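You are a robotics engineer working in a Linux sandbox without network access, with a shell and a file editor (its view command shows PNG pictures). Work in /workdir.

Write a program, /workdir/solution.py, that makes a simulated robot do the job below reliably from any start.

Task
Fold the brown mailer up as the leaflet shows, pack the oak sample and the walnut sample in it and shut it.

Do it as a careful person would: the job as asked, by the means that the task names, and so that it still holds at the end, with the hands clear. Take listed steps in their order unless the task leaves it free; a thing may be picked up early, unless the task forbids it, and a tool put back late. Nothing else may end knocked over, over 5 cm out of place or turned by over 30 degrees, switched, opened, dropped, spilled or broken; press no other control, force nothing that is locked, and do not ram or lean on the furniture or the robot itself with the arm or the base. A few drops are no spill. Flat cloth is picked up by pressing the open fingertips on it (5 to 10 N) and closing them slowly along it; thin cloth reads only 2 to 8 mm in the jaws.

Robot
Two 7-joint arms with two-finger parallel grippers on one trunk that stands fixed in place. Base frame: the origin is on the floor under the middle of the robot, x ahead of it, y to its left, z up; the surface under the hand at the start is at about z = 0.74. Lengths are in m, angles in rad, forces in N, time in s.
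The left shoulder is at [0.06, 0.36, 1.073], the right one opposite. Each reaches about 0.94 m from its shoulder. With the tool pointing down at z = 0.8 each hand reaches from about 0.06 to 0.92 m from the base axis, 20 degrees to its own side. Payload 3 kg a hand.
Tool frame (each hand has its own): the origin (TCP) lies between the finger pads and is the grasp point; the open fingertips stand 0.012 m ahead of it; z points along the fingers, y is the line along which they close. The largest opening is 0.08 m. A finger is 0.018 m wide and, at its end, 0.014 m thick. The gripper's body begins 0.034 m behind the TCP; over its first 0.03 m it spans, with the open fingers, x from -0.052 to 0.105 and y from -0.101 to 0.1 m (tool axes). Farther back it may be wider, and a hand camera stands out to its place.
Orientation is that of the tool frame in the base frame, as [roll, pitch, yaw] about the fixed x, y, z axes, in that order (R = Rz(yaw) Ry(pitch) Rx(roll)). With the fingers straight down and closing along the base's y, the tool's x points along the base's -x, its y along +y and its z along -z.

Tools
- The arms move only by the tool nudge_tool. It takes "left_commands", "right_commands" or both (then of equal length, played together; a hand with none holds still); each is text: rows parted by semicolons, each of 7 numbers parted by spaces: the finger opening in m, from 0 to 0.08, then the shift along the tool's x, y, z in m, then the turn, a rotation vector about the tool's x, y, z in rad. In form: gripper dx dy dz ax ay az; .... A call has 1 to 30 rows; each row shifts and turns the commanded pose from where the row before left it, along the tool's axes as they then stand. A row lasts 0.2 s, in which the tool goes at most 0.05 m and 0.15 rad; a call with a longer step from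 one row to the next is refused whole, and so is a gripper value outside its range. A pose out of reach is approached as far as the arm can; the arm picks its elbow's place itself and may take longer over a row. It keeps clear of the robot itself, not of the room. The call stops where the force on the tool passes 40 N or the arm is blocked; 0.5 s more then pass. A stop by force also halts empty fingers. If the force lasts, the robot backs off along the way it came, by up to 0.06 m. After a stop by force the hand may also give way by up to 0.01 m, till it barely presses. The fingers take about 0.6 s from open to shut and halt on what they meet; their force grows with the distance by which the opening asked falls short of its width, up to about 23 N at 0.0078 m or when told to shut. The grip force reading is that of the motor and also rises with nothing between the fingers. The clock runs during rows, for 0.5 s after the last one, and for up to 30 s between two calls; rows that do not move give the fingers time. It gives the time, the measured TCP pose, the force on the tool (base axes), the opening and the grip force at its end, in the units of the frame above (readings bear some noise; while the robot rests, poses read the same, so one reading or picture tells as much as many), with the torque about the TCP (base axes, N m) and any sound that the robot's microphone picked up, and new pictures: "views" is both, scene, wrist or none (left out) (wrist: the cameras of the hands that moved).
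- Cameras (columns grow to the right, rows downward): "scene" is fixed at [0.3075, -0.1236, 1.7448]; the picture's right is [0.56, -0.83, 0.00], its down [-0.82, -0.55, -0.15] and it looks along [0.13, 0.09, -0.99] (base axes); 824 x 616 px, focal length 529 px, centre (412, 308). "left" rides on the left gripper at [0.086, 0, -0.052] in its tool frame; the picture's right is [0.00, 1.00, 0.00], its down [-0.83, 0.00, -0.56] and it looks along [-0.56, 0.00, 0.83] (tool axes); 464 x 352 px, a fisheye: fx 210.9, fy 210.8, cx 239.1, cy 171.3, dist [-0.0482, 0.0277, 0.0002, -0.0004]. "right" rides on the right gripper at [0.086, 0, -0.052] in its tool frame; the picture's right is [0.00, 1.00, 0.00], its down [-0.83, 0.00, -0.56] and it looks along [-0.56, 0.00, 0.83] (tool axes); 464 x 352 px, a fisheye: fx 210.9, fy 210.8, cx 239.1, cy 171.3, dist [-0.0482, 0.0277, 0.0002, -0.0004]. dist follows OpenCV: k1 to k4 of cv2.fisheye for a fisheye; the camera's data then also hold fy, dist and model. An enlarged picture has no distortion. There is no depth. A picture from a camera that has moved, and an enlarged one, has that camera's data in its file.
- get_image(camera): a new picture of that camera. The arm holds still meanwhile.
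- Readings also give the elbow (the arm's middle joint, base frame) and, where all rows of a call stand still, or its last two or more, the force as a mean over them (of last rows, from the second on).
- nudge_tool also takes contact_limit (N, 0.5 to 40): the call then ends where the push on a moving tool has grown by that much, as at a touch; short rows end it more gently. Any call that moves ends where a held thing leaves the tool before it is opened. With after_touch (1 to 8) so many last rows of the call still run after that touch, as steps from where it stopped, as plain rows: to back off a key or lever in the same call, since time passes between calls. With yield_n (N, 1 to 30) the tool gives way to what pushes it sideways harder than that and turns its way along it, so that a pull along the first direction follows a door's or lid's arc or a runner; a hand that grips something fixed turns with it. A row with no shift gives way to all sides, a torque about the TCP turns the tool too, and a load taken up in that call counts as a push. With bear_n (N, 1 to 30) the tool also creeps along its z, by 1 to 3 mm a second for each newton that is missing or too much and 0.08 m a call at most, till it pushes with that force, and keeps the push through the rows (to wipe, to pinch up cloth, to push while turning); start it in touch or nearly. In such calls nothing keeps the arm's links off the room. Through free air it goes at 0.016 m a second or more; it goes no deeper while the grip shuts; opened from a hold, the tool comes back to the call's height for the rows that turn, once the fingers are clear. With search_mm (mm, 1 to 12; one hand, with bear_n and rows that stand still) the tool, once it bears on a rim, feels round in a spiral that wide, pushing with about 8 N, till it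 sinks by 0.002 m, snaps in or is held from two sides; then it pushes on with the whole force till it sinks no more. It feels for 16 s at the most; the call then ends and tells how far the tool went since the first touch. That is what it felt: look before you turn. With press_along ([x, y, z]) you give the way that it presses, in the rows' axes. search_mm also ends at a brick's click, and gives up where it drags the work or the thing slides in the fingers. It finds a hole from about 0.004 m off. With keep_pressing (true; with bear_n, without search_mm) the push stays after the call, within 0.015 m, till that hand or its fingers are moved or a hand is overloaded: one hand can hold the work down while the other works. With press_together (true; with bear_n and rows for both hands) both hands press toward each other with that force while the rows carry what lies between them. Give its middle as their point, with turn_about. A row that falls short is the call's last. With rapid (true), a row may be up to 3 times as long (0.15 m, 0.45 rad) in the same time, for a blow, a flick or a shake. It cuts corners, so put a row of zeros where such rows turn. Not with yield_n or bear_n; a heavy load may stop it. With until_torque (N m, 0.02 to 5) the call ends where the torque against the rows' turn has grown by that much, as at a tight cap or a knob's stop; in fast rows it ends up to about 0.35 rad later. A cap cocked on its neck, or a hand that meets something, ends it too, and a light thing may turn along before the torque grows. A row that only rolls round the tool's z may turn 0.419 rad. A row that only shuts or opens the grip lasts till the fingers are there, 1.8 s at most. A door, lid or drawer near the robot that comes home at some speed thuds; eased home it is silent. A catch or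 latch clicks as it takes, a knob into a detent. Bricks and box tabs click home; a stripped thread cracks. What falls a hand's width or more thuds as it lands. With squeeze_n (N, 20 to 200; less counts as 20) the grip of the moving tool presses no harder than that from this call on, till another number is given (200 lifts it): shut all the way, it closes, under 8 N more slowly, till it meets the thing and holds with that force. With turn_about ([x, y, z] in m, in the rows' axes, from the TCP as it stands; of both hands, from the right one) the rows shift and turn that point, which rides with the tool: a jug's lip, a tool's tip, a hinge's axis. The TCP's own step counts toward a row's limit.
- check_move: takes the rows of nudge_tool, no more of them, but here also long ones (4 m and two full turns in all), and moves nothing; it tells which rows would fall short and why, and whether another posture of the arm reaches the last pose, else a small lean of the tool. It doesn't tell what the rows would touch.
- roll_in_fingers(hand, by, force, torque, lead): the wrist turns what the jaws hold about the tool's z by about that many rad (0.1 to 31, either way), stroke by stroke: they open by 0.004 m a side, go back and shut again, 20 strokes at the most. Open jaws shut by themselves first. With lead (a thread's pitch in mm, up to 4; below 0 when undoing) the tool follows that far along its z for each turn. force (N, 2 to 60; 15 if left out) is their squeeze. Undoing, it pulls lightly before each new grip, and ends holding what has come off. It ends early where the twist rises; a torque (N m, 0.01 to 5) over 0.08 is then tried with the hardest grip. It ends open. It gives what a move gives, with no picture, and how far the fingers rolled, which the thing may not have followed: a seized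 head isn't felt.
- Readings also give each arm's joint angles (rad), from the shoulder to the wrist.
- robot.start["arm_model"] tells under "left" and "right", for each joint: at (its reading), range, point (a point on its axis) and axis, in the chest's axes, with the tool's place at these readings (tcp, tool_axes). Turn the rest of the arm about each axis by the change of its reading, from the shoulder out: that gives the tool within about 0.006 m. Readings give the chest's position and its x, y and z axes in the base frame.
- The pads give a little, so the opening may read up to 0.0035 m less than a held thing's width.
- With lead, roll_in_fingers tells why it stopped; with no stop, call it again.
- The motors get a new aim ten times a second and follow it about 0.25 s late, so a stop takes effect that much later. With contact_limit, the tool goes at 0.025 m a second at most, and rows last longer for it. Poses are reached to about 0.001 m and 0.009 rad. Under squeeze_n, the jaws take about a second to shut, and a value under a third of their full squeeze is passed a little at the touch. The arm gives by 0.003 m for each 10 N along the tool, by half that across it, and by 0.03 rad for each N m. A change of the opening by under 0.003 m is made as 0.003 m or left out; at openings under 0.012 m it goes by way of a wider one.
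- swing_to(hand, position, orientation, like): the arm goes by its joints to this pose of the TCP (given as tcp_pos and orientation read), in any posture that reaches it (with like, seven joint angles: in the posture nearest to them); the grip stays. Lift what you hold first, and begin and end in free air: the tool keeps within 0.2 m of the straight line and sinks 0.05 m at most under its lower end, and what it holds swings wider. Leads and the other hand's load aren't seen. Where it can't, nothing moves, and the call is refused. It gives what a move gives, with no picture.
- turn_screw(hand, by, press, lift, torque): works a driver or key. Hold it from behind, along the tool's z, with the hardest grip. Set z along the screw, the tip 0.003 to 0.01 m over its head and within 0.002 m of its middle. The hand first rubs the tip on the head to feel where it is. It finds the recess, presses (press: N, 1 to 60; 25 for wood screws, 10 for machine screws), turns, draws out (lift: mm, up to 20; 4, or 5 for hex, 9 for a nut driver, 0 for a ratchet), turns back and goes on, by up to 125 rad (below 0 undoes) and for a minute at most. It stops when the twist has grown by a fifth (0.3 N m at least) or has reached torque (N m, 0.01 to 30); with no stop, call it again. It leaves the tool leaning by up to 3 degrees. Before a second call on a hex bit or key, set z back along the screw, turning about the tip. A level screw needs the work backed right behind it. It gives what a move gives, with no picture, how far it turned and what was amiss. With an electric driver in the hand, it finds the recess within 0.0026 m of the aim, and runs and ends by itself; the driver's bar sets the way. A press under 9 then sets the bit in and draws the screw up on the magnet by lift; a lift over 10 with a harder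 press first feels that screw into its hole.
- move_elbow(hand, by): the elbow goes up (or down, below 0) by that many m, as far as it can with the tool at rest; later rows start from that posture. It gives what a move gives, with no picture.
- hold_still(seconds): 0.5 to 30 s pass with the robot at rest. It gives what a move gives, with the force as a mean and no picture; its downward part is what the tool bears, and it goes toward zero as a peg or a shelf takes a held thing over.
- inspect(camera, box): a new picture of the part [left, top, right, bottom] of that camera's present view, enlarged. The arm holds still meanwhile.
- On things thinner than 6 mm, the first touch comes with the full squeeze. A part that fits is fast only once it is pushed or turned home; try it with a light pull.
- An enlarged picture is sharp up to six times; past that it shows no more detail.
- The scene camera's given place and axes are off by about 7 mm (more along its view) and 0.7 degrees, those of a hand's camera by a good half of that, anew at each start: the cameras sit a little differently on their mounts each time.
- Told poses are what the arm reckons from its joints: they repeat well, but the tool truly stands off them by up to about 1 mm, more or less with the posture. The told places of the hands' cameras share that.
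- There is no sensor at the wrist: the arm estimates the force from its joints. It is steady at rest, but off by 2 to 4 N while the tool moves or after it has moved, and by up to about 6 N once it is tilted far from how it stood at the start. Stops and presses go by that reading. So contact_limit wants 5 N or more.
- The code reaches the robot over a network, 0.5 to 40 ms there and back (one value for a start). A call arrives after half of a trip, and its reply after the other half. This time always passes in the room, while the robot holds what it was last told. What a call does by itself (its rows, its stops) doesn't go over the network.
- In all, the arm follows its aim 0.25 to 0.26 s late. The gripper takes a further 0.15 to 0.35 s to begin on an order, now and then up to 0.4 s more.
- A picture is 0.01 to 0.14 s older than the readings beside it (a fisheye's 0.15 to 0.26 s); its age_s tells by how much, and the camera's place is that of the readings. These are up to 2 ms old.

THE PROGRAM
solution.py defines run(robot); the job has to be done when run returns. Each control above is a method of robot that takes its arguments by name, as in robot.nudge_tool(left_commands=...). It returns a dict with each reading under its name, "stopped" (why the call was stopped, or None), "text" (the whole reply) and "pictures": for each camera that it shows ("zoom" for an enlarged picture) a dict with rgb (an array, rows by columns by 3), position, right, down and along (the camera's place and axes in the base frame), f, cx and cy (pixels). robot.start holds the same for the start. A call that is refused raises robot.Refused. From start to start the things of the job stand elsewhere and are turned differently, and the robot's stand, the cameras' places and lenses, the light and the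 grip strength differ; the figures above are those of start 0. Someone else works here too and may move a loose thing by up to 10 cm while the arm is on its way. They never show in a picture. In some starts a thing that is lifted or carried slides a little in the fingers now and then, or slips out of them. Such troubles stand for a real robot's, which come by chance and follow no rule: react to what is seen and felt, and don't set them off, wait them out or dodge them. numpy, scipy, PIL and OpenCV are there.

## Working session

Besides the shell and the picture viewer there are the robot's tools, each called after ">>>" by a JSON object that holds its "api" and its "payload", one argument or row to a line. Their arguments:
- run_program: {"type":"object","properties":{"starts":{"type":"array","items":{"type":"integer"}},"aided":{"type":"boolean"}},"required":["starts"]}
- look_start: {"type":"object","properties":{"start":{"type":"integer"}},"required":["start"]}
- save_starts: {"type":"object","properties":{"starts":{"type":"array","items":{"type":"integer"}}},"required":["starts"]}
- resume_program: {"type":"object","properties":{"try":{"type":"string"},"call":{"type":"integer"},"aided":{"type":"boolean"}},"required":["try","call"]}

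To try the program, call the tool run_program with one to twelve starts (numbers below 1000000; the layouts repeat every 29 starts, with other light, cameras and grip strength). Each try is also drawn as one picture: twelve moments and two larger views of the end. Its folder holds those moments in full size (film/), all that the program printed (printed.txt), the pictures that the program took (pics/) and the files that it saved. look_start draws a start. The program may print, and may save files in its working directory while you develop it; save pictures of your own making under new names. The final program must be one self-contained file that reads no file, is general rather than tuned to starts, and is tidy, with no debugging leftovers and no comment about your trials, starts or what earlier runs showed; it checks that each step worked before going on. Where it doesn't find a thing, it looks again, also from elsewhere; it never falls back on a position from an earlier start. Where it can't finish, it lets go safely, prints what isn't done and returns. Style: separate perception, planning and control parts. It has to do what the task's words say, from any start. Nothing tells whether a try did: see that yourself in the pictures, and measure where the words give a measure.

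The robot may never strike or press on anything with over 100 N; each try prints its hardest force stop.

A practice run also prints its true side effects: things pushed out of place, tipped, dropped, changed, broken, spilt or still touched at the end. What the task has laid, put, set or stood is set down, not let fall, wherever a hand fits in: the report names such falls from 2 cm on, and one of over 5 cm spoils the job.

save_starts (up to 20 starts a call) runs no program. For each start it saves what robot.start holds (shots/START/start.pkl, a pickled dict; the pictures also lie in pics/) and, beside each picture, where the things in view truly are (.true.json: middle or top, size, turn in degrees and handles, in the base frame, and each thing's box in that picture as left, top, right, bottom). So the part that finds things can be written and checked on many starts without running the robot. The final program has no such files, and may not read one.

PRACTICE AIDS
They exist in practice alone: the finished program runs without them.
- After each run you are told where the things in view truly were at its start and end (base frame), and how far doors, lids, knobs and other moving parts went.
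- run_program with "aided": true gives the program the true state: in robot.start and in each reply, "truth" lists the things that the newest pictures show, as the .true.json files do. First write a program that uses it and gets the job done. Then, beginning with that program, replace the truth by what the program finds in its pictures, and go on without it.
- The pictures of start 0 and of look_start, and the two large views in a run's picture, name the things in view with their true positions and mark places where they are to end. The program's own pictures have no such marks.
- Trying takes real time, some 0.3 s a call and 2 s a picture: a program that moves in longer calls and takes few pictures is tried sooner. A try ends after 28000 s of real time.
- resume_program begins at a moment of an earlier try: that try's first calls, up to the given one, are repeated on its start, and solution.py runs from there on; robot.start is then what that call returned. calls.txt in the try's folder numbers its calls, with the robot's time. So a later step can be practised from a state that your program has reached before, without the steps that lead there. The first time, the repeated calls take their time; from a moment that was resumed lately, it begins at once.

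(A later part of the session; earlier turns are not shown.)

```bash
cd /workdir && cat src/p4*.py src/p5*.py
```

```text
# ======================================================================================
# Planning: where on the bench to work
# ======================================================================================

class Bench:
    """Maps of how far each cell lies inside the bench's edges, and how far from any fixed obstacle."""

    def __init__(self, views, things):
        z = things[0].frame.origin[2]
        bare = cv2.morphologyEx(np.uint8(bare_bench(views, z)), cv2.MORPH_OPEN, np.ones((3, 3), np.uint8)) > 0
        free = np.any([bare, *(footprint(thing, 20) for thing in things)], 0)
        _, blobs, sizes, _ = cv2.connectedComponentsWithStats(np.uint8(~free))
        labels = cv2.connectedComponents(np.uint8(free | (sizes[blobs, cv2.CC_STAT_AREA] < 15)))[1]
        free = labels == labels[map_cells(things[0].frame.origin)]
        top = self.hull(free & bare)
        toward_robot = top.copy()
        toward_robot[0, abs(MAP_Y) < 150] = True
        self.inside = self.depth(top)
        self.room = self.depth(free | ((self.inside < 15) & ((self.inside > -45) | self.hull(toward_robot))))

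    @staticmethod
    def hull(mask):
        filled = np.zeros(mask.shape, np.uint8)
        return cv2.fillConvexPoly(filled, cv2.convexHull(cv2.findNonZero(np.uint8(mask))), 1) > 0

    @staticmethod
    def depth(mask):
        inner, outer = (cv2.distanceTransform(np.uint8(m), cv2.DIST_L2, 5) for m in (mask, ~mask))
        return (inner - outer) * CELL


def placed_at(points, places):
    """Where the mailer-frame points lie, for each of the places (x, y, yaw)."""
    places = np.asarray(places, float)[..., None, :]
    u, v = np.asarray(points, float)[:, :2].T
    c, s = cos(places[..., 2]), sin(places[..., 2])
    return np.stack([places[..., 0] + c * u - s * v, places[..., 1] + s * u + c * v], -1)


def both_sides(*points):
    return np.array([(side * u, v) for u, v in points for side in (-1, 1)], float)


class Site(NamedTuple):
    """What a part of the work needs of its place, as points in the mailer's frame."""
    best: tuple             # the x, y and yaw that suit the arms, and how far each may stray
    slack: tuple
    borne: np.ndarray       # these must be over the bench
    low: np.ndarray         # these must be clear of the samples
    wide: np.ndarray        # and these too of all else
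    far: list               # the left arm and the right must reach these


BLANK = Thing(MAILER, Frame(np.zeros(3), 0)).rim()[::4, :2]
BLANK_MIDDLE = vec(0, 50, 0)
BOX_OUTLINE = both_sides((97, -60), (97, 0), (97, 60), (32, -60), (32, 60))
FLAT_SITE = Site(best=(420, 100, -88), slack=(70, 50, 9),
                 borne=both_sides((185, 0), (185, 60), (85, -80), (60, 300)),
                 low=np.r_[BLANK, both_sides((45, 315), (75, -165))],
                 wide=np.r_[both_sides((0, 350), (45, 350)), [(290, -25), (290, 25)]],
                 far=[(0, 305), (70, 135)])
BOX_SITE = Site(best=(520, 60, -90), slack=(35, 55, 8),
                borne=both_sides((185, -55), (185, 55)),
                low=np.r_[BLANK[abs(BLANK[:, 1]) < 60], both_sides((262, 0), (200, 110), (200, -110), (180, 180), (90, 180))],
                wide=np.r_[both_sides((290, -30), (290, 30), (345, -25), (345, 25)), [(-150, 205), (-70, 205)]],
                far=[(-70, 140), (40, 90)])


def shortfall(field, points, places, margin):
    return np.maximum(margin - field[map_cells(placed_at(points, places))].min(-1), 0)


def sample_room(sample):
    return Bench.depth(~footprint(sample))


def choose_place(bench, samples, site):
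    """The x, y and yaw that best suit the arms, the bench and the samples."""
    places = lattice(range(330, 640, 10), range(-80, 260, 10), range(-104, -55, 4)).reshape(-1, 3)
    cost = (((places - site.best) / site.slack) ** 2).sum(1)
    cost += (shortfall(bench.inside, site.borne, places, 5) / 3) ** 2
    cost += (shortfall(bench.room, np.r_[site.low, site.wide], places, 15) / 3) ** 2
    cost += (np.maximum(np.linalg.norm(placed_at(site.far, places) - SHOULDERS, axis=-1) - EASY_REACH, 0) ** 2).sum(1) / 9
    for sample in samples:
        cost += .7 * (shortfall(sample_room(sample), site.low, places, 20) > 0)
    return places[cost.argmin()]


OPEN_BOX = np.array([(97, -60, 60, 65), (133, 35, 65, 168), (82, 20, 62, 232)])     # parts: right, front, back, top


def choose_packing_place(bench, samples, hand_outline, start):
    """The nearest place for the open box at which the hand can take a sample and draw it out to the right."""
    places = place_of(start) + lattice(range(-100, 101, 10), range(0, 101, 10), [0]).reshape(-1, 3)
    shifts = (places - place_of(start)) @ start.axes
    u, v, z = np.moveaxis(start.local(hand_outline) - shifts[:, None], -1, 0)[..., None]
    right, front, back, top = OPEN_BOX.T
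    overlap = np.where(z < top, np.min([right - u, v - front, back - v], 0), -np.inf).max((1, 2))
    cost = np.linalg.norm(shifts, axis=1) + 10 * np.maximum(overlap + 18, 0)
    cost += 10 * (shortfall(bench.inside, BOX_OUTLINE, places, 5) + shortfall(bench.room, BOX_OUTLINE, places, 40))
    for sample in samples:
        cost += 10 * shortfall(sample_room(sample), BOX_OUTLINE, places, 10)
    return places[cost.argmin()]


def place_of(frame):
    return vec(*frame.origin[:2], frame.yaw)


def frame_at(place, z):
    return Frame(vec(*place[:2], z), place[2])


def slide(corners, step):
    """Places along a route through the corners, on which the blank's middle goes in straight lines."""
    def middle(yaw):
        return vec(*(rotation(Z, yaw) @ BLANK_MIDDLE)[:2], 0)

    spots, route = [corner + middle(corner[2]) for corner in corners], [corners[0]]
    for a, b in zip(spots, spots[1:]):
        count = int((np.linalg.norm((b - a)[:2]) + 3 * abs(b - a)[2]) / step) + 2
        route += [spot - middle(spot[2]) for spot in np.linspace(a, b, count)[1:]]
    return np.array(route)


CAGES = [np.array([(side * u, v), (-side * 141.6, -57.6)])[::order]     # opposite inner corners, left hand's first
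         for u, v in ((141.6, 57.6), (82.4, 220)) for side in (-1, 1) for order in (-1, 1)]


def can_cage(corners, route):
    """At which places of the route the arms reach these corners and keep clear of each other."""
    rays = placed_at(corners, route) - SHOULDERS
    reach = np.linalg.norm(rays, axis=-1)
    arms = SHOULDERS[:, None] + rays[:, :, None] * np.linspace(.3, 1, 8)[:, None]
    apart = np.linalg.norm(arms[:, 0, :, None] - arms[:, 1, None], axis=-1).min((1, 2))
    return (apart > 175) & (reach.min(1) > 280) & (reach.max(1) < 775)


def choose_route(bench, samples, start, goal):
    """A route for the flat blank: straight, or with the turn made at a better spot."""
    turn = wrap(goal[2] - start[2])
    options = []
    for yaw in [start[2] + turn] + [start[2] + turn - 360 * np.sign(turn)] * int(abs(turn) > 135):
        end = vec(*goal[:2], yaw)
        options.append([start, end])
        for spot in lattice(range(340, 640, 20), range(0, 300, 30)).reshape(-1, 2):
            ends = [vec(*spot - (rotation(Z, a) @ BLANK_MIDDLE)[:2], a) for a in (start[2], yaw)]
            options.append([start, *ends, end])
    rooms = [sample_room(sample) for sample in samples]

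    def cost(corners):
        route = slide(corners, 20)
        lack = shortfall(bench.room, BLANK, route, 15) + shortfall(bench.inside, [BLANK_MIDDLE], route, 120)
        caged = np.array([can_cage(cage, route) for cage in CAGES])
        gaps = (~(caged[:, 1:] & caged[:, :-1]).any(0)).sum()
        return (len(route) + (lack ** 2).sum() + 300 * gaps
                + sum(25 * shortfall(room, BLANK, route, 15).any() for room in rooms))

    return slide(min(options, key=cost), 8)


def choose_stroke(route):
    """The cage that goes farthest along the route, the side for each hand's camera, and that part of the route."""
    counts = [np.argmin([*can_cage(cage, route), False]) for cage in CAGES]
    corners, route = CAGES[np.argmax(counts)], route[:max(counts)]
    if len(route) < 2:
        raise Trouble("the blank lies out of reach")
    midway = route[len(route) // 2]
    rays = placed_at(corners, midway) - SHOULDERS
    cameras = np.degrees(np.arctan2(rays[:, 1], rays[:, 0])) + (135, 225) - midway[2]
    return corners, np.rint(cameras / 90) * 90, route


def swept(points, places):
    mask = np.zeros((len(MAP_X), len(MAP_Y)), bool)
    mask[map_cells(placed_at(points, places))] = True
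    return mask


def choose_parking(bench, sample, others, work_area):
    """The nearest spot at the right that is clear of the work, with a free way to it."""
    points = map_points(sample.frame.origin[2])
    lack = [85 - Bench.depth(~work_area), 80 - bench.room, 60 - bench.inside, points[..., 1],
            stretch(points) - EASY_REACH + 15, 340 - points[..., 0],
            *(85 - sample_room(other) for other in others)]
    way = sample.frame.origin + np.linspace(0, 1, 8)[1:, None, None, None] * (points - sample.frame.origin)
    lack.append(55 - bench.room[map_cells(way)].min(0))
    cost = np.linalg.norm(points - sample.frame.origin, axis=-1) + (np.maximum(lack, 0) ** 2).sum(0)
    cost += 3 * np.maximum(125 - bench.room, 0)
    return points[np.unravel_index(cost.argmin(), cost.shape)]


# ======================================================================================
# Planning: the arms' postures
# ======================================================================================

class Arm:
    """The kinematics of one arm."""

    def __init__(self, start, hand):
        model, chest = start["arm_model"][hand], np.array(start["chest axes"])
        self.side = -1 if hand == "left" else 1
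        self.zero, self.limits = np.array(model["at"]), np.array(model["range"])
        self.pivots = (np.array(model["point"]) @ chest + start["chest position"]) * 1000
        self.axes = unit(np.array(model["axis"]) @ chest)
        self.tool = Rotation.from_matrix((np.array(model["tool_axes"]) @ chest).T).as_matrix()
        self.tip = (np.array(model["tcp"]) @ chest + start["chest position"]) * 1000 + TIP * self.tool[:, 2]

    def forward(self, joints):
        """The fingertips' place, the tool's axes, and the joints' pivots and axes."""
        turn, shift, pivots, axes = np.eye(3), np.zeros(3), [], []
        for pivot, axis, angle in zip(self.pivots, self.axes, np.degrees(joints - self.zero)):
            pivots.append(turn @ pivot + shift)
            axes.append(turn @ axis)
            turn = turn @ rotation(axis, angle)
            shift = pivots[-1] - turn @ pivot
        return turn @ self.tip + shift, turn @ self.tool, np.array(pivots), np.array(axes)

    def track(self, way, joints, like=None):
        """The joints that reach the pose by the least motion, or nearest to like, and the error left."""
        for count in range(60):
            tip, tool, pivots, axes = self.forward(joints)
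            error = np.r_[way.tip - tip, 300 * tool @ turn_between(tool, way.axes)]
            jacobian = np.r_[np.cross(axes, tip - pivots).T, 300 * axes.T]
            inverse = jacobian.T @ np.linalg.inv(jacobian @ jacobian.T + 10 * np.eye(6))
            step = inverse @ error
            if like is not None and count < 50:
                step += (np.eye(7) - inverse @ jacobian) @ (vec(.3, .1, .3, .1, .5, .1, 0) * (like - joints))
            elif abs(error).max() < .05:
                break
            joints = np.clip(joints + step * .3 / max(abs(step).max(), .3), *self.limits.T)
        return joints, np.linalg.norm(error)

    def posture(self, way, elbow):
        """The joints for a pose, with the elbow swung outward by about so many rad."""
        wrist = way.tip - 212 * way.axes[:, 2] - self.pivots[0]
        azimuth = self.side * np.arctan2(wrist[1], wrist[0])
        roll, middle = azimuth - self.side * np.arctan2(-way.axes[1, 0], -way.axes[0, 0]), self.limits[6].mean()
        like = vec(azimuth - elbow, .3, elbow, 2.2, 0, .7, middle + wrap(roll - middle, 2 * np.pi))
        return self.track(way, like, like)[0]

    def outline(self, way, elbow):
        """Points round the hand and the wrist, at the height of their undersides, for an upright hand."""
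        _, _, pivots, axes = self.forward(self.posture(way, elbow))
        ring = np.array([58 * heading(azimuth) - 50 * Z for azimuth in range(0, 360, 30)])
        hubs = pivots[4] + np.array([0 * Z, 90 * axes[5], 60 * unit(pivots[3] - pivots[4])])
        body = np.array([(x, side * y, -46) for x, y in ((-52, 25), (-21, 101), (21, 101), (60, 50), (105, 22)) for side in (-1, 1)])
        return np.vstack([way.tip + body @ way.axes.T, *(hub + ring for hub in hubs)])

    def prepare(self, entry, ways, elbow):
        """The joints at the entry pose from which the ways can be followed, well off the joints' ends."""
        def trial(change):
            first = joints = self.posture(ways[0], elbow + change)
            merit = .12
            for way in ways:
                joints, error = self.track(way, joints)
                merit = min(merit, abs(joints[:, None] - self.limits).min() - (error > 1) * error / 50)
            return merit - .05 * abs(change), first

        merit, joints = trial(0)
        if merit < .12:
            joints = max((trial(change) for change in (0, -.2, .2, -.4, .4, -.6)), key=lambda found: found[0])[1]
        for share in np.linspace(0, 1, 8)[1:]:
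            joints = self.track(entry._replace(tip=ways[0].tip + share * (entry.tip - ways[0].tip)), joints)[0]
        return joints


# ======================================================================================
# Control
# ======================================================================================

STIFFNESS = 3.3                             # N for each mm by which a hand is held off its aim
SAFE_HEIGHT = 320                           # over the bench, and clear of the upright lid


class Rig:
    """Moves the hands through poses in the base frame."""

    def __init__(self, robot):
        self.robot, self.reading, self.clicks = robot, robot.start, 0
        self.aim = {hand: self.measured(hand) for hand in HANDS}

    def measured(self, hand):
        return hand_pose(self.reading, hand)

    def width(self, hand):
        return self.measured(hand).gap

    def lift_force(self, hand):
        return self.reading[hand + "_force"][2]

    def settle(self, hand):
        """After a stop, a swing or a release, the robot goes on from where the hand stands."""
        self.aim[hand] = self.measured(hand).grip(self.aim[hand].gap)

    def call(self, control, **arguments):
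        try:
            self.reading = control(**arguments)
        except self.robot.Refused as refusal:
            raise Trouble(f"the robot refused: {refusal}")
        self.clicks += sum(line.count("click") for line in self.reading["text"].splitlines() if line.startswith("heard"))
        return self.reading["stopped"]

    def rows(self, paths, step):
        """The paths cut into rows of equal count; None in a path, or its end, holds that hand still."""
        rows = {hand: [self.aim[hand]] for hand in paths}
        for index in range(max(map(len, paths.values()))):
            legs = {}
            for hand, path in paths.items():
                a = rows[hand][-1]
                b = path[index] if index < len(path) and path[index] is not None else a
                legs[hand] = a, b, turn_between(a.axes, b.axes)
            count = max(max(np.linalg.norm(b.back(TIP).tip - a.back(TIP).tip) / step, np.linalg.norm(turn) / .135)
                        for a, b, turn in legs.values())
            for hand, (a, b, turn) in legs.items():
                for share in np.linspace(0, 1, max(int(np.ceil(count - 1e-6)), 1) + 1)[1:]:
                    axes = a.axes @ Rotation.from_rotvec(turn * share).as_matrix()
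                    rows[hand].append(Way(a.tip + share * (b.tip - a.tip), axes, b.gap))
        return {hand: ways[1:] for hand, ways in rows.items()}

    def commands(self, hand, ways):
        lines = []
        for a, b in zip([self.aim[hand], *ways], ways):
            shift = (b.back(TIP).tip - a.back(TIP).tip) @ a.axes
            lines.append(" ".join(f"{x:.6f}" for x in (b.gap / 1000, *shift / 1000, *turn_between(a.axes, b.axes))))
        return ";".join(lines)

    def move(self, paths, step=40, carrying=False, roughly=False, **options):
        """Follow the paths, by at most step a row.

        Unless carrying, a card that slips out of the jaws does not end the move; roughly, it may fall short.
        """
        rows = self.rows(paths, step)
        while any(rows.values()):
            stop = self.call(self.robot.nudge_tool, **options,
                             **{hand + "_commands": self.commands(hand, ways[:30]) for hand, ways in rows.items()})
            if stop:
                done = int(stop.split("row")[1].split()[0].strip(":,")) - 1 if "row" in stop else 0
                paths = {hand: rows[hand][done:] if hand in rows else [self.aim[hand]] for hand in HANDS}
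                for hand in rows:
                    self.aim[hand] = self.aim[hand].grip(rows[hand][done].gap)
                for hand in HANDS:
                    self.settle(hand)
                if carrying or "left the tool" not in stop:
                    raise Trouble(stop)
                rows = self.rows(paths, 40)
                continue
            for hand, ways in rows.items():
                self.aim[hand], rows[hand] = ways[:30][-1], ways[30:]
            if "out of reach" in self.reading["text"]:
                for hand in rows:
                    self.settle(hand)
                if roughly:
                    return
                raise Trouble("a pose was out of reach")

    def set_gap(self, hand, gap):
        self.move({hand: [self.aim[hand].grip(gap)] * 4})

    def release(self, hand, gap):
        self.set_gap(hand, gap)
        self.settle(hand)

    def swing(self, hand, way, joints):
        stop = self.call(self.robot.swing_to, hand=hand, position=(way.back(TIP).tip / 1000).tolist(),
                         orientation=Rotation.from_matrix(way.axes).as_euler("xyz").tolist(), like=joints.tolist())
        self.settle(hand)
        if stop:
            raise Trouble(stop)

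    def press(self, hand, way, force):
        """Come down slowly from just above the pose till the fingertips push with this force."""
        idle, depth = self.lift_force(hand), force / STIFFNESS
        self.move({hand: [way.up(-depth)]}, step=2)
        felt = self.lift_force(hand) - idle
        if felt < 1:
            raise Trouble("the fingers met nothing")
        if felt < force - 4:
            self.move({hand: [way.up(-depth - (force - felt) / STIFFNESS)]}, step=2)

    def feel(self, hand, way, step, **options):
        """Go toward the pose, but no farther than to a touch. Tells whether there was one."""
        try:
            self.move({hand: [way]}, step, contact_limit=8, **options)
        except Trouble as stop:
            if "as much as was asked" not in str(stop):
                raise
            return True
        return False

    def wait(self, seconds):
        self.call(self.robot.hold_still, seconds=seconds)


class Hands:
    """Moves a working hand and a holding one in the mailer's frame.

    All poses are written for a worker on the right, and mirrored when the left hand works.
    """

    def __init__(self, robot, scene):
        self.rig, self.scene = Rig(robot), scene
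        self.arms = {hand: Arm(robot.start, hand) for hand in HANDS}
        self.on_wall = False
        self.assign(1)

    def assign(self, side):
        self.side = side
        self.holder, self.worker = HANDS[::side]

    def placed(self, way):
        return self.scene.mailer.frame.out(way.on_side(self.side))

    def here(self, hand):
        return self.scene.mailer.frame.into(self.rig.aim[hand]).on_side(self.side)

    def move(self, work=(), hold=(), step=40, **options):
        paths = {self.worker: work, self.holder: hold}
        self.rig.move({hand: [way and self.placed(way) for way in path] for hand, path in paths.items() if path},
                      step, **options)

    def swing(self, hand, way, later=(), elbow=.3):
        """Swing to a pose in the base frame, in a posture that suits the later ones."""
        self.rig.swing(hand, way, self.arms[hand].prepare(way, later or [way], elbow))

    def lift(self, z):
        """Both hands go straight up to this height over the bench."""
        paths = {hand: [aim.up(self.scene.height + z - aim.tip[2])] for hand, aim in self.rig.aim.items()
                 if aim.tip[2] < self.scene.height + z - 20}
        if paths:
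            self.rig.move(paths, roughly=True)

    def go_to(self, ways):
        """Both hands swing to poses in the base frame, first the one that makes room for the other."""
        self.lift(SAFE_HEIGHT)
        left_first = ways[0].tip[1] - self.rig.aim["right"].tip[1] > self.rig.aim["left"].tip[1] - ways[1].tip[1]
        for hand, way in list(zip(HANDS, ways))[::1 if left_first else -1]:
            if np.linalg.norm(way.tip - self.rig.aim[hand].tip) > 10:
                self.swing(hand, way)

    def aside(self, hand, way):
        """The pose high over this one, and out at the hand's own side of the mailer."""
        side, (u, v, z) = 1 if hand == self.worker else -1, way.tip
        return way._replace(tip=vec(side * max(side * u, 190), v, max(z, SAFE_HEIGHT)))

    def stand_clear(self):
        paths = {}
        for hand in HANDS:
            way = self.here(hand)
            aside = self.aside(hand, way)
            if np.linalg.norm(aside.tip - way.tip) > 20:
                paths[hand] = [way.up(aside.tip[2] - way.tip[2]), aside]
        if paths:
            self.move(paths.get(self.worker), paths.get(self.holder), roughly=True)

    def enter(self, side, work=(), hold=(), later=(), elbow=.8):
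        """Swing the hands into their postures out at the sides, and follow the paths in from there."""
        self.assign(side)
        self.stand_clear()
        for hand, path, ahead in ((self.worker, work, later), (self.holder, hold, ())):
            if path:
                ways = [self.placed(way) for way in (path[-1], *ahead)]
                self.swing(hand, self.placed(self.aside(hand, path[0])), ways, elbow)
        self.move(work, hold)

    def press(self, way, force):
        self.rig.press(self.holder, self.placed(way), force)

    def take_wall(self, grip):
        """The holder shuts its jaws on the front wall and pushes the mailer down on the bench."""
        self.move(hold=[grip.back(38).shifted(v=-6), grip], step=15)
        self.on_wall, grip = True, grip.grip(0)
        self.move(hold=[grip] * 4)
        if not 1 < self.rig.width(self.holder) < 8:
            raise Trouble("the front wall is not between the jaws")
        self.move(hold=[grip.up(-2), grip.up(-5)], step=2)

    def leave_wall(self):
        self.rig.settle(self.holder)
        self.rig.release(self.holder, 70)
        self.on_wall, way = False, self.here(self.holder).shifted(v=-26)
        self.move(hold=[way, way.back(36), way.back(45).shifted(v=-44)], step=20)

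    def back_off(self):
        """Let go of whatever is held, and draw both hands back along their fingers."""
        for hand in (self.worker, self.holder):
            self.rig.settle(hand)
            if hand == self.holder and self.on_wall:
                self.leave_wall()
            elif self.here(hand).tip[2] < SAFE_HEIGHT - 60:
                if self.rig.width(hand) > self.rig.aim[hand].gap + 1:
                    self.rig.release(hand, min(self.rig.width(hand) + 12, 80))
                self.rig.move({hand: [self.rig.aim[hand].back(55)]}, step=15, roughly=True)
```

```bash
cd /workdir && sed -n 1,270p src/p6*.py
```

```text
# ======================================================================================
# The job
# ======================================================================================

ATTEMPTS = 4
LOCKED_SIDE = {"outer wall": 90, "wall top": 80, "inner wall": 100, "front ear": 90, "back ear": 90}


def word(side):
    return "right" if side > 0 else "left"


def between(poses, parts):
    """The tuples of numbers from each of these to the next, in so many parts."""
    return [pose for a, b in zip(poses, poses[1:]) for pose in np.linspace(a, b, parts + 1)[1:]]


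class Job:
    """The steps of the work. Each raises Trouble unless it sees or feels that it has worked."""

    def __init__(self, robot):
        self.scene = Scene(robot)
        self.hands = Hands(robot, self.scene)
        self.rig = self.hands.rig
        self.bench = self.flat_place = self.box_place = None
        self.loose = 2                      # samples that are not yet in the mailer
        self.way_back = []                  # where the held sample can be carried to be put down again
        self.tabs_home = {1: 0, -1: 0}
        self.in_doubt = []                  # hinges that are being worked

    def steps(self):
        yield "find the blank", self.feel_blank
        yield "calibrate the cameras", self.calibrate
        yield "choose where to work", self.plan_places
        yield "make room on the bench", self.make_room
        yield "lay the blank in place", self.lay_blank
        yield "fold the front wall", partial(self.fold, self.fold_front_wall, {"front wall": (82, 72)})
        yield "raise the tuck flap's edge", partial(self.fold, self.raise_tuck, {"tuck flap": (17, 9)})
        yield "fold the back wall", partial(self.fold, self.fold_back_wall, {"back wall": (85, 70)})
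        for side in (1, -1):
            ears = {f"{word(side)} {end} ear": (83, 70) for end in ("back", "front")}
            yield f"fold the {word(side)} ears", partial(self.fold, partial(self.fold_ears, side), ears)
        for side in (1, -1):
            yield f"roll the {word(side)} wall in", partial(self.lock_side_wall, side)
        yield "pack the first sample", partial(self.pack_sample, -30, 1)
        yield "pack the second sample", partial(self.pack_sample, 30, 0)
        for side in (1, -1):
            wing = {f"{word(side)} wing": (88, 76)}
            yield f"fold the {word(side)} wing", partial(self.fold, partial(self.fold_wing, side), wing)
        yield "shut the lid", partial(self.fold, self.shut_lid, {"lid": (91, 85)})

    def run(self):
        steps = list(self.steps())
        for index, (title, step) in enumerate(steps):
            if not self.attempt(title, step):
                print("Not done:", "; ".join(title for title, _ in steps[index:]))
                return
        print("The samples are packed and the mailer is shut.")

    def attempt(self, title, step):
        for _ in range(ATTEMPTS):
            try:
                step()
                self.in_doubt = []
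                return True
            except Trouble as trouble:
                print(f"Could not {title}: {trouble}")
                self.recover()
        return False

    def recover(self):
        """Let go, get clear and see how things stand."""
        for _ in range(2):
            try:
                self.put_back()
                self.hands.back_off()
                self.survey(0)
                return
            except Trouble as trouble:
                print(f"While getting clear: {trouble}")

    # ---------------------------------------------------------------- looking and checking

    def look_from(self, ways):
        self.hands.go_to(ways)
        return self.scene.look()

    def survey(self, samples):
        """Find the mailer and so many samples, from as many lookouts as that takes."""
        views = []
        for ways in LOOKOUTS:
            views += self.look_from(ways)
            if self.scene.find_mailer(views, self.in_doubt) and self.scene.find_samples(views, samples):
                return views
        raise Trouble("the mailer or a sample is nowhere to be seen")

    def look_again(self, tolerance=8):
        """With the hands about to touch it, see just where the mailer is."""
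        before = self.scene.mailer.frame
        if not self.scene.follow_mailer(self.scene.look()) or before.distance(self.scene.mailer.frame) > tolerance:
            raise Trouble("the mailer has moved")

    def confirm(self, folds):
        """Stand clear, and see that each hinge has at least its angle: hinge -> (usual, least)."""
        self.hands.stand_clear()
        self.scene.expect({hinge: usual for hinge, (usual, _) in folds.items()})
        views = self.scene.look()
        self.scene.follow_mailer(views)
        self.scene.read(views, *folds)
        if not self.scene.follow_mailer(views):
            raise Trouble("the mailer does not look as it should")
        for hinge in self.scene.lacking(folds):
            raise Trouble(f"the {hinge} stands at {self.scene.mailer.angle(hinge):.0f} degrees")

    def fold(self, motion, folds):
        """Carry out the motion and check the folds, unless these are already made."""
        if self.scene.lacking(folds):
            motion()
            self.confirm(folds)

    def feel_blank(self):
        """Find the blank, and touch it to learn the bench's height."""
        self.survey(0)
        touch = Way(self.scene.mailer.frame.point(BLANK_MIDDLE + CARD * Z), leaning(0, 0, 180), 0)
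        self.hands.go_to((touch.up(SAFE_HEIGHT), LOOKOUTS[1][1]))
        self.rig.move({"left": [touch.up(25)]})
        if not self.rig.feel("left", touch.up(-25), 2):
            raise Trouble("the fingertips did not meet the blank")
        self.scene.set_height(self.rig.measured("left").tip[2] - CARD)
        self.rig.move({"left": [touch.up(250)]})
        self.look_again(25)

    def calibrate(self):
        """Look at the blank from all round, to learn how the cameras sit on their mounts."""
        middle = self.scene.mailer.frame.point(BLANK_MIDDLE)
        frame = Frame(vec(*middle[:2].clip((430, 20), (520, 150)), middle[2]), -90)
        poses = [[frame.out(way.on_side(side)) for side in (-1, 1)] for way in CALIBRATION_POSES]
        self.hands.go_to(poses[0])
        views = []
        for ways in poses:
            self.rig.move({hand: [way] * 4 for hand, way in zip(HANDS, ways)})
            views += self.scene.look()
        learn_shift(views[::2])
        learn_shift(views[1::2])
        if not self.scene.follow_mailer(views, calibrate=True):
            raise Trouble("the mailer has moved")

    # ---------------------------------------------------------------- placing the work

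    def plan_places(self):
        views = [view for ways in LOOKOUTS[:0:-1] for view in self.look_from(ways)] + self.survey(self.loose)
        self.bench = Bench(views, [self.scene.mailer, *self.scene.samples])
        self.flat_place = choose_place(self.bench, self.scene.samples, FLAT_SITE)
        self.box_place = choose_place(self.bench, self.scene.samples, BOX_SITE)

    def is_near(self, place, distance, angle):
        off = place_of(self.scene.mailer.frame) - place
        return np.linalg.norm(off[:2]) < distance and abs(wrap(off[2])) < angle

    def route(self):
        start = place_of(self.scene.mailer.frame)
        return choose_route(self.bench, self.scene.samples, start, self.flat_place)

    def make_room(self):
        """Set aside the samples that lie where the blank or the hands will go."""
        for _ in range(self.loose + 1):
            if len(self.scene.samples) < self.loose:
                self.survey(self.loose)
            work_area = (swept(BLANK, self.route()) | swept(FLAT_SITE.low, [self.flat_place])
                         | swept(BOX_SITE.low, np.linspace(self.flat_place, self.box_place, 8)))
            in_the_way = [sample for sample in self.scene.samples if sample_room(sample)[work_area].min() < 12]
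            if not in_the_way:
                return
            self.set_aside(min(in_the_way, key=lambda sample: sample.frame.origin[1]), work_area)
        raise Trouble("a sample is still in the way")

    def set_aside(self, sample, work_area):
        spot = choose_parking(self.bench, sample, [other for other in self.scene.samples if other is not sample], work_area)
        offset = GRIP_OFFSET * (stretch(sample.frame.origin) > EASY_REACH)
        grip = self.pick_up(sample, offset)
        down = grip._replace(tip=spot + offset * unit(grip.axes[:, 0] * (1, 1, 0)) + GRIP_HEIGHT * Z)
        self.carry([grip.up(8), grip.up(24), down.up(24)], 20)
        self.set_down(down)

    def lay_blank(self):
        """Slide and turn the flat blank to its place, stroke by stroke."""
        for _ in range(8):
            if self.is_near(self.flat_place, 15, 4):
                return
            self.shove()
            self.survey(0)
        raise Trouble("the blank does not follow the fingers")

    def shove(self):
        corners, cameras, route = choose_stroke(self.route())

        def paths(places, clearance, z=0):
            return {hand: [frame_at(place, self.scene.height).out(nook_pose(corner, camera, clearance).up(z))
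                           for place in places] for hand, corner, camera in zip(HANDS, corners, cameras)}

        for hand, path in paths(route[::10], 15).items():
            self.hands.swing(hand, path[0].up(250), path)
        self.rig.move(paths(route[:1], 15, 14))
        self.look_again()
        self.rig.move(paths(route[:1], 15), step=5)
        self.rig.move(paths(route, 3), step=9)
        self.scene.mailer = self.scene.mailer.at(frame_at(route[-1], self.scene.height))
        self.rig.move(paths(route[-1:], 8), step=5)
        self.rig.move(paths(route[-1:], 8, 30), step=15)

    def keep_at(self, place, tolerance=22):
        """Carry the mailer to this place by its front wall, unless it is about there."""
        if self.is_near(place, tolerance, 6):
            return
        grip = wall_grip(45, 33, 85, 0, 36)
        self.hands.enter(1, [grip.shifted(0, -45, 80), grip.shifted(0, -45, 50)], later=[grip])
        self.look_again()
        self.hands.move([grip.shifted(0, -4, 42), grip], step=15)
        self.hands.move([grip.grip(0)] * 4)
        start = place_of(self.scene.mailer.frame)
        way = vec(*(place - start)[:2], wrap(place[2] - start[2]))
        frames = [frame_at(start + share * way, self.scene.height) for share in (1 - cos(span(0, 180, 15))) / 2]
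        self.rig.move({"right": [frame.out(grip.grip(0)) for frame in frames]}, step=15, carrying=True)
        self.scene.mailer = self.scene.mailer.at(frames[-1])
        self.rig.release("right", grip.gap)
        self.hands.move([grip.shifted(0, -5, 42), grip.shifted(0, -50, 70)])
        self.hands.stand_clear()
        if not self.scene.follow_mailer(self.scene.look()):
            raise Trouble("the mailer did not come along")

    # ---------------------------------------------------------------- folding

    def fold_front_wall(self):
        if self.scene.mailer.angle("front wall") < 30:
            self.lay_blank()
        hands, start = self.hands, front_lip(0, -7)
        hands.enter(1, [start.up(40), start.up(9)], [BASE_HOLD.up(40), BASE_HOLD.up(9)],
                    [front_push(angle) for angle in (50, 100, 148)], elbow=.5)
        self.look_again()
        self.in_doubt = ["front wall"]
        hands.press(BASE_HOLD, 24)
        hands.move([start.up(2), start.up(-.8)], [None, hands.here(hands.holder).shifted(v=-2)], step=2)
        hands.move([front_lip(0, 4).up(-.8)], step=3)
        hands.move([front_lip(a, ramp(a, (0, 15), (4, 5.5))) for a in span(0, 33, 3)], step=3)
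        hands.move([*(front_lip(a, 3 + a / 15) for a in span(29, 13, 4)), front_lip(10, -7), front_push(0, -7).up(2)], step=4)
        hands.move([front_push(a, 5, ramp(a, (10, 50), (8, 6))) for a in span(10, 130, 5)], step=5)
        hands.move([front_push(a) for a in span(133, 148, 2)], step=3)
        self.rig.wait(7)
        hands.move([*(front_push(a, 3, 7) for a in span(130, 72, 15)), front_push(68, -8, 7)], step=12)
        hands.move(hold=[BASE_HOLD.up(20)])

    def raise_tuck(self):
        """Bend the tuck flap up a little, so that a finger can get under it."""
        self.keep_at(self.flat_place)
        hands, start, hold = self.hands, tuck_lip(0, -7), side_hold(60, 170, 60)
        hands.enter(-1, [start.shifted(0, -40, 100), start.shifted(0, -15, 40), start.up(9)], [hold.up(40), hold.up(9)],
                    elbow=.3)
        self.look_again()
        self.in_doubt = ["tuck flap"]
        hands.press(hold, 24)
        hands.move([start.up(2), start.up(-.8)], [None, hands.here(hands.holder).shifted(v=2)], step=2)
        hands.move([tuck_lip(0, 4).up(-.8)], step=3)
        hands.move([tuck_lip(a, ramp(a, (0, 15), (4, 5.5))) for a in span(0, 45, 3)], step=3)
        end = tuck_lip(14, -7)
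        hands.move([*(tuck_lip(a, 3 + a / 20) for a in span(41, 17, 4)), end], step=4)
        hands.move([end.up(20), end.shifted(0, -20, 80)], [hold.up(10), hold.up(90)])

    def fold_back_wall(self):
```

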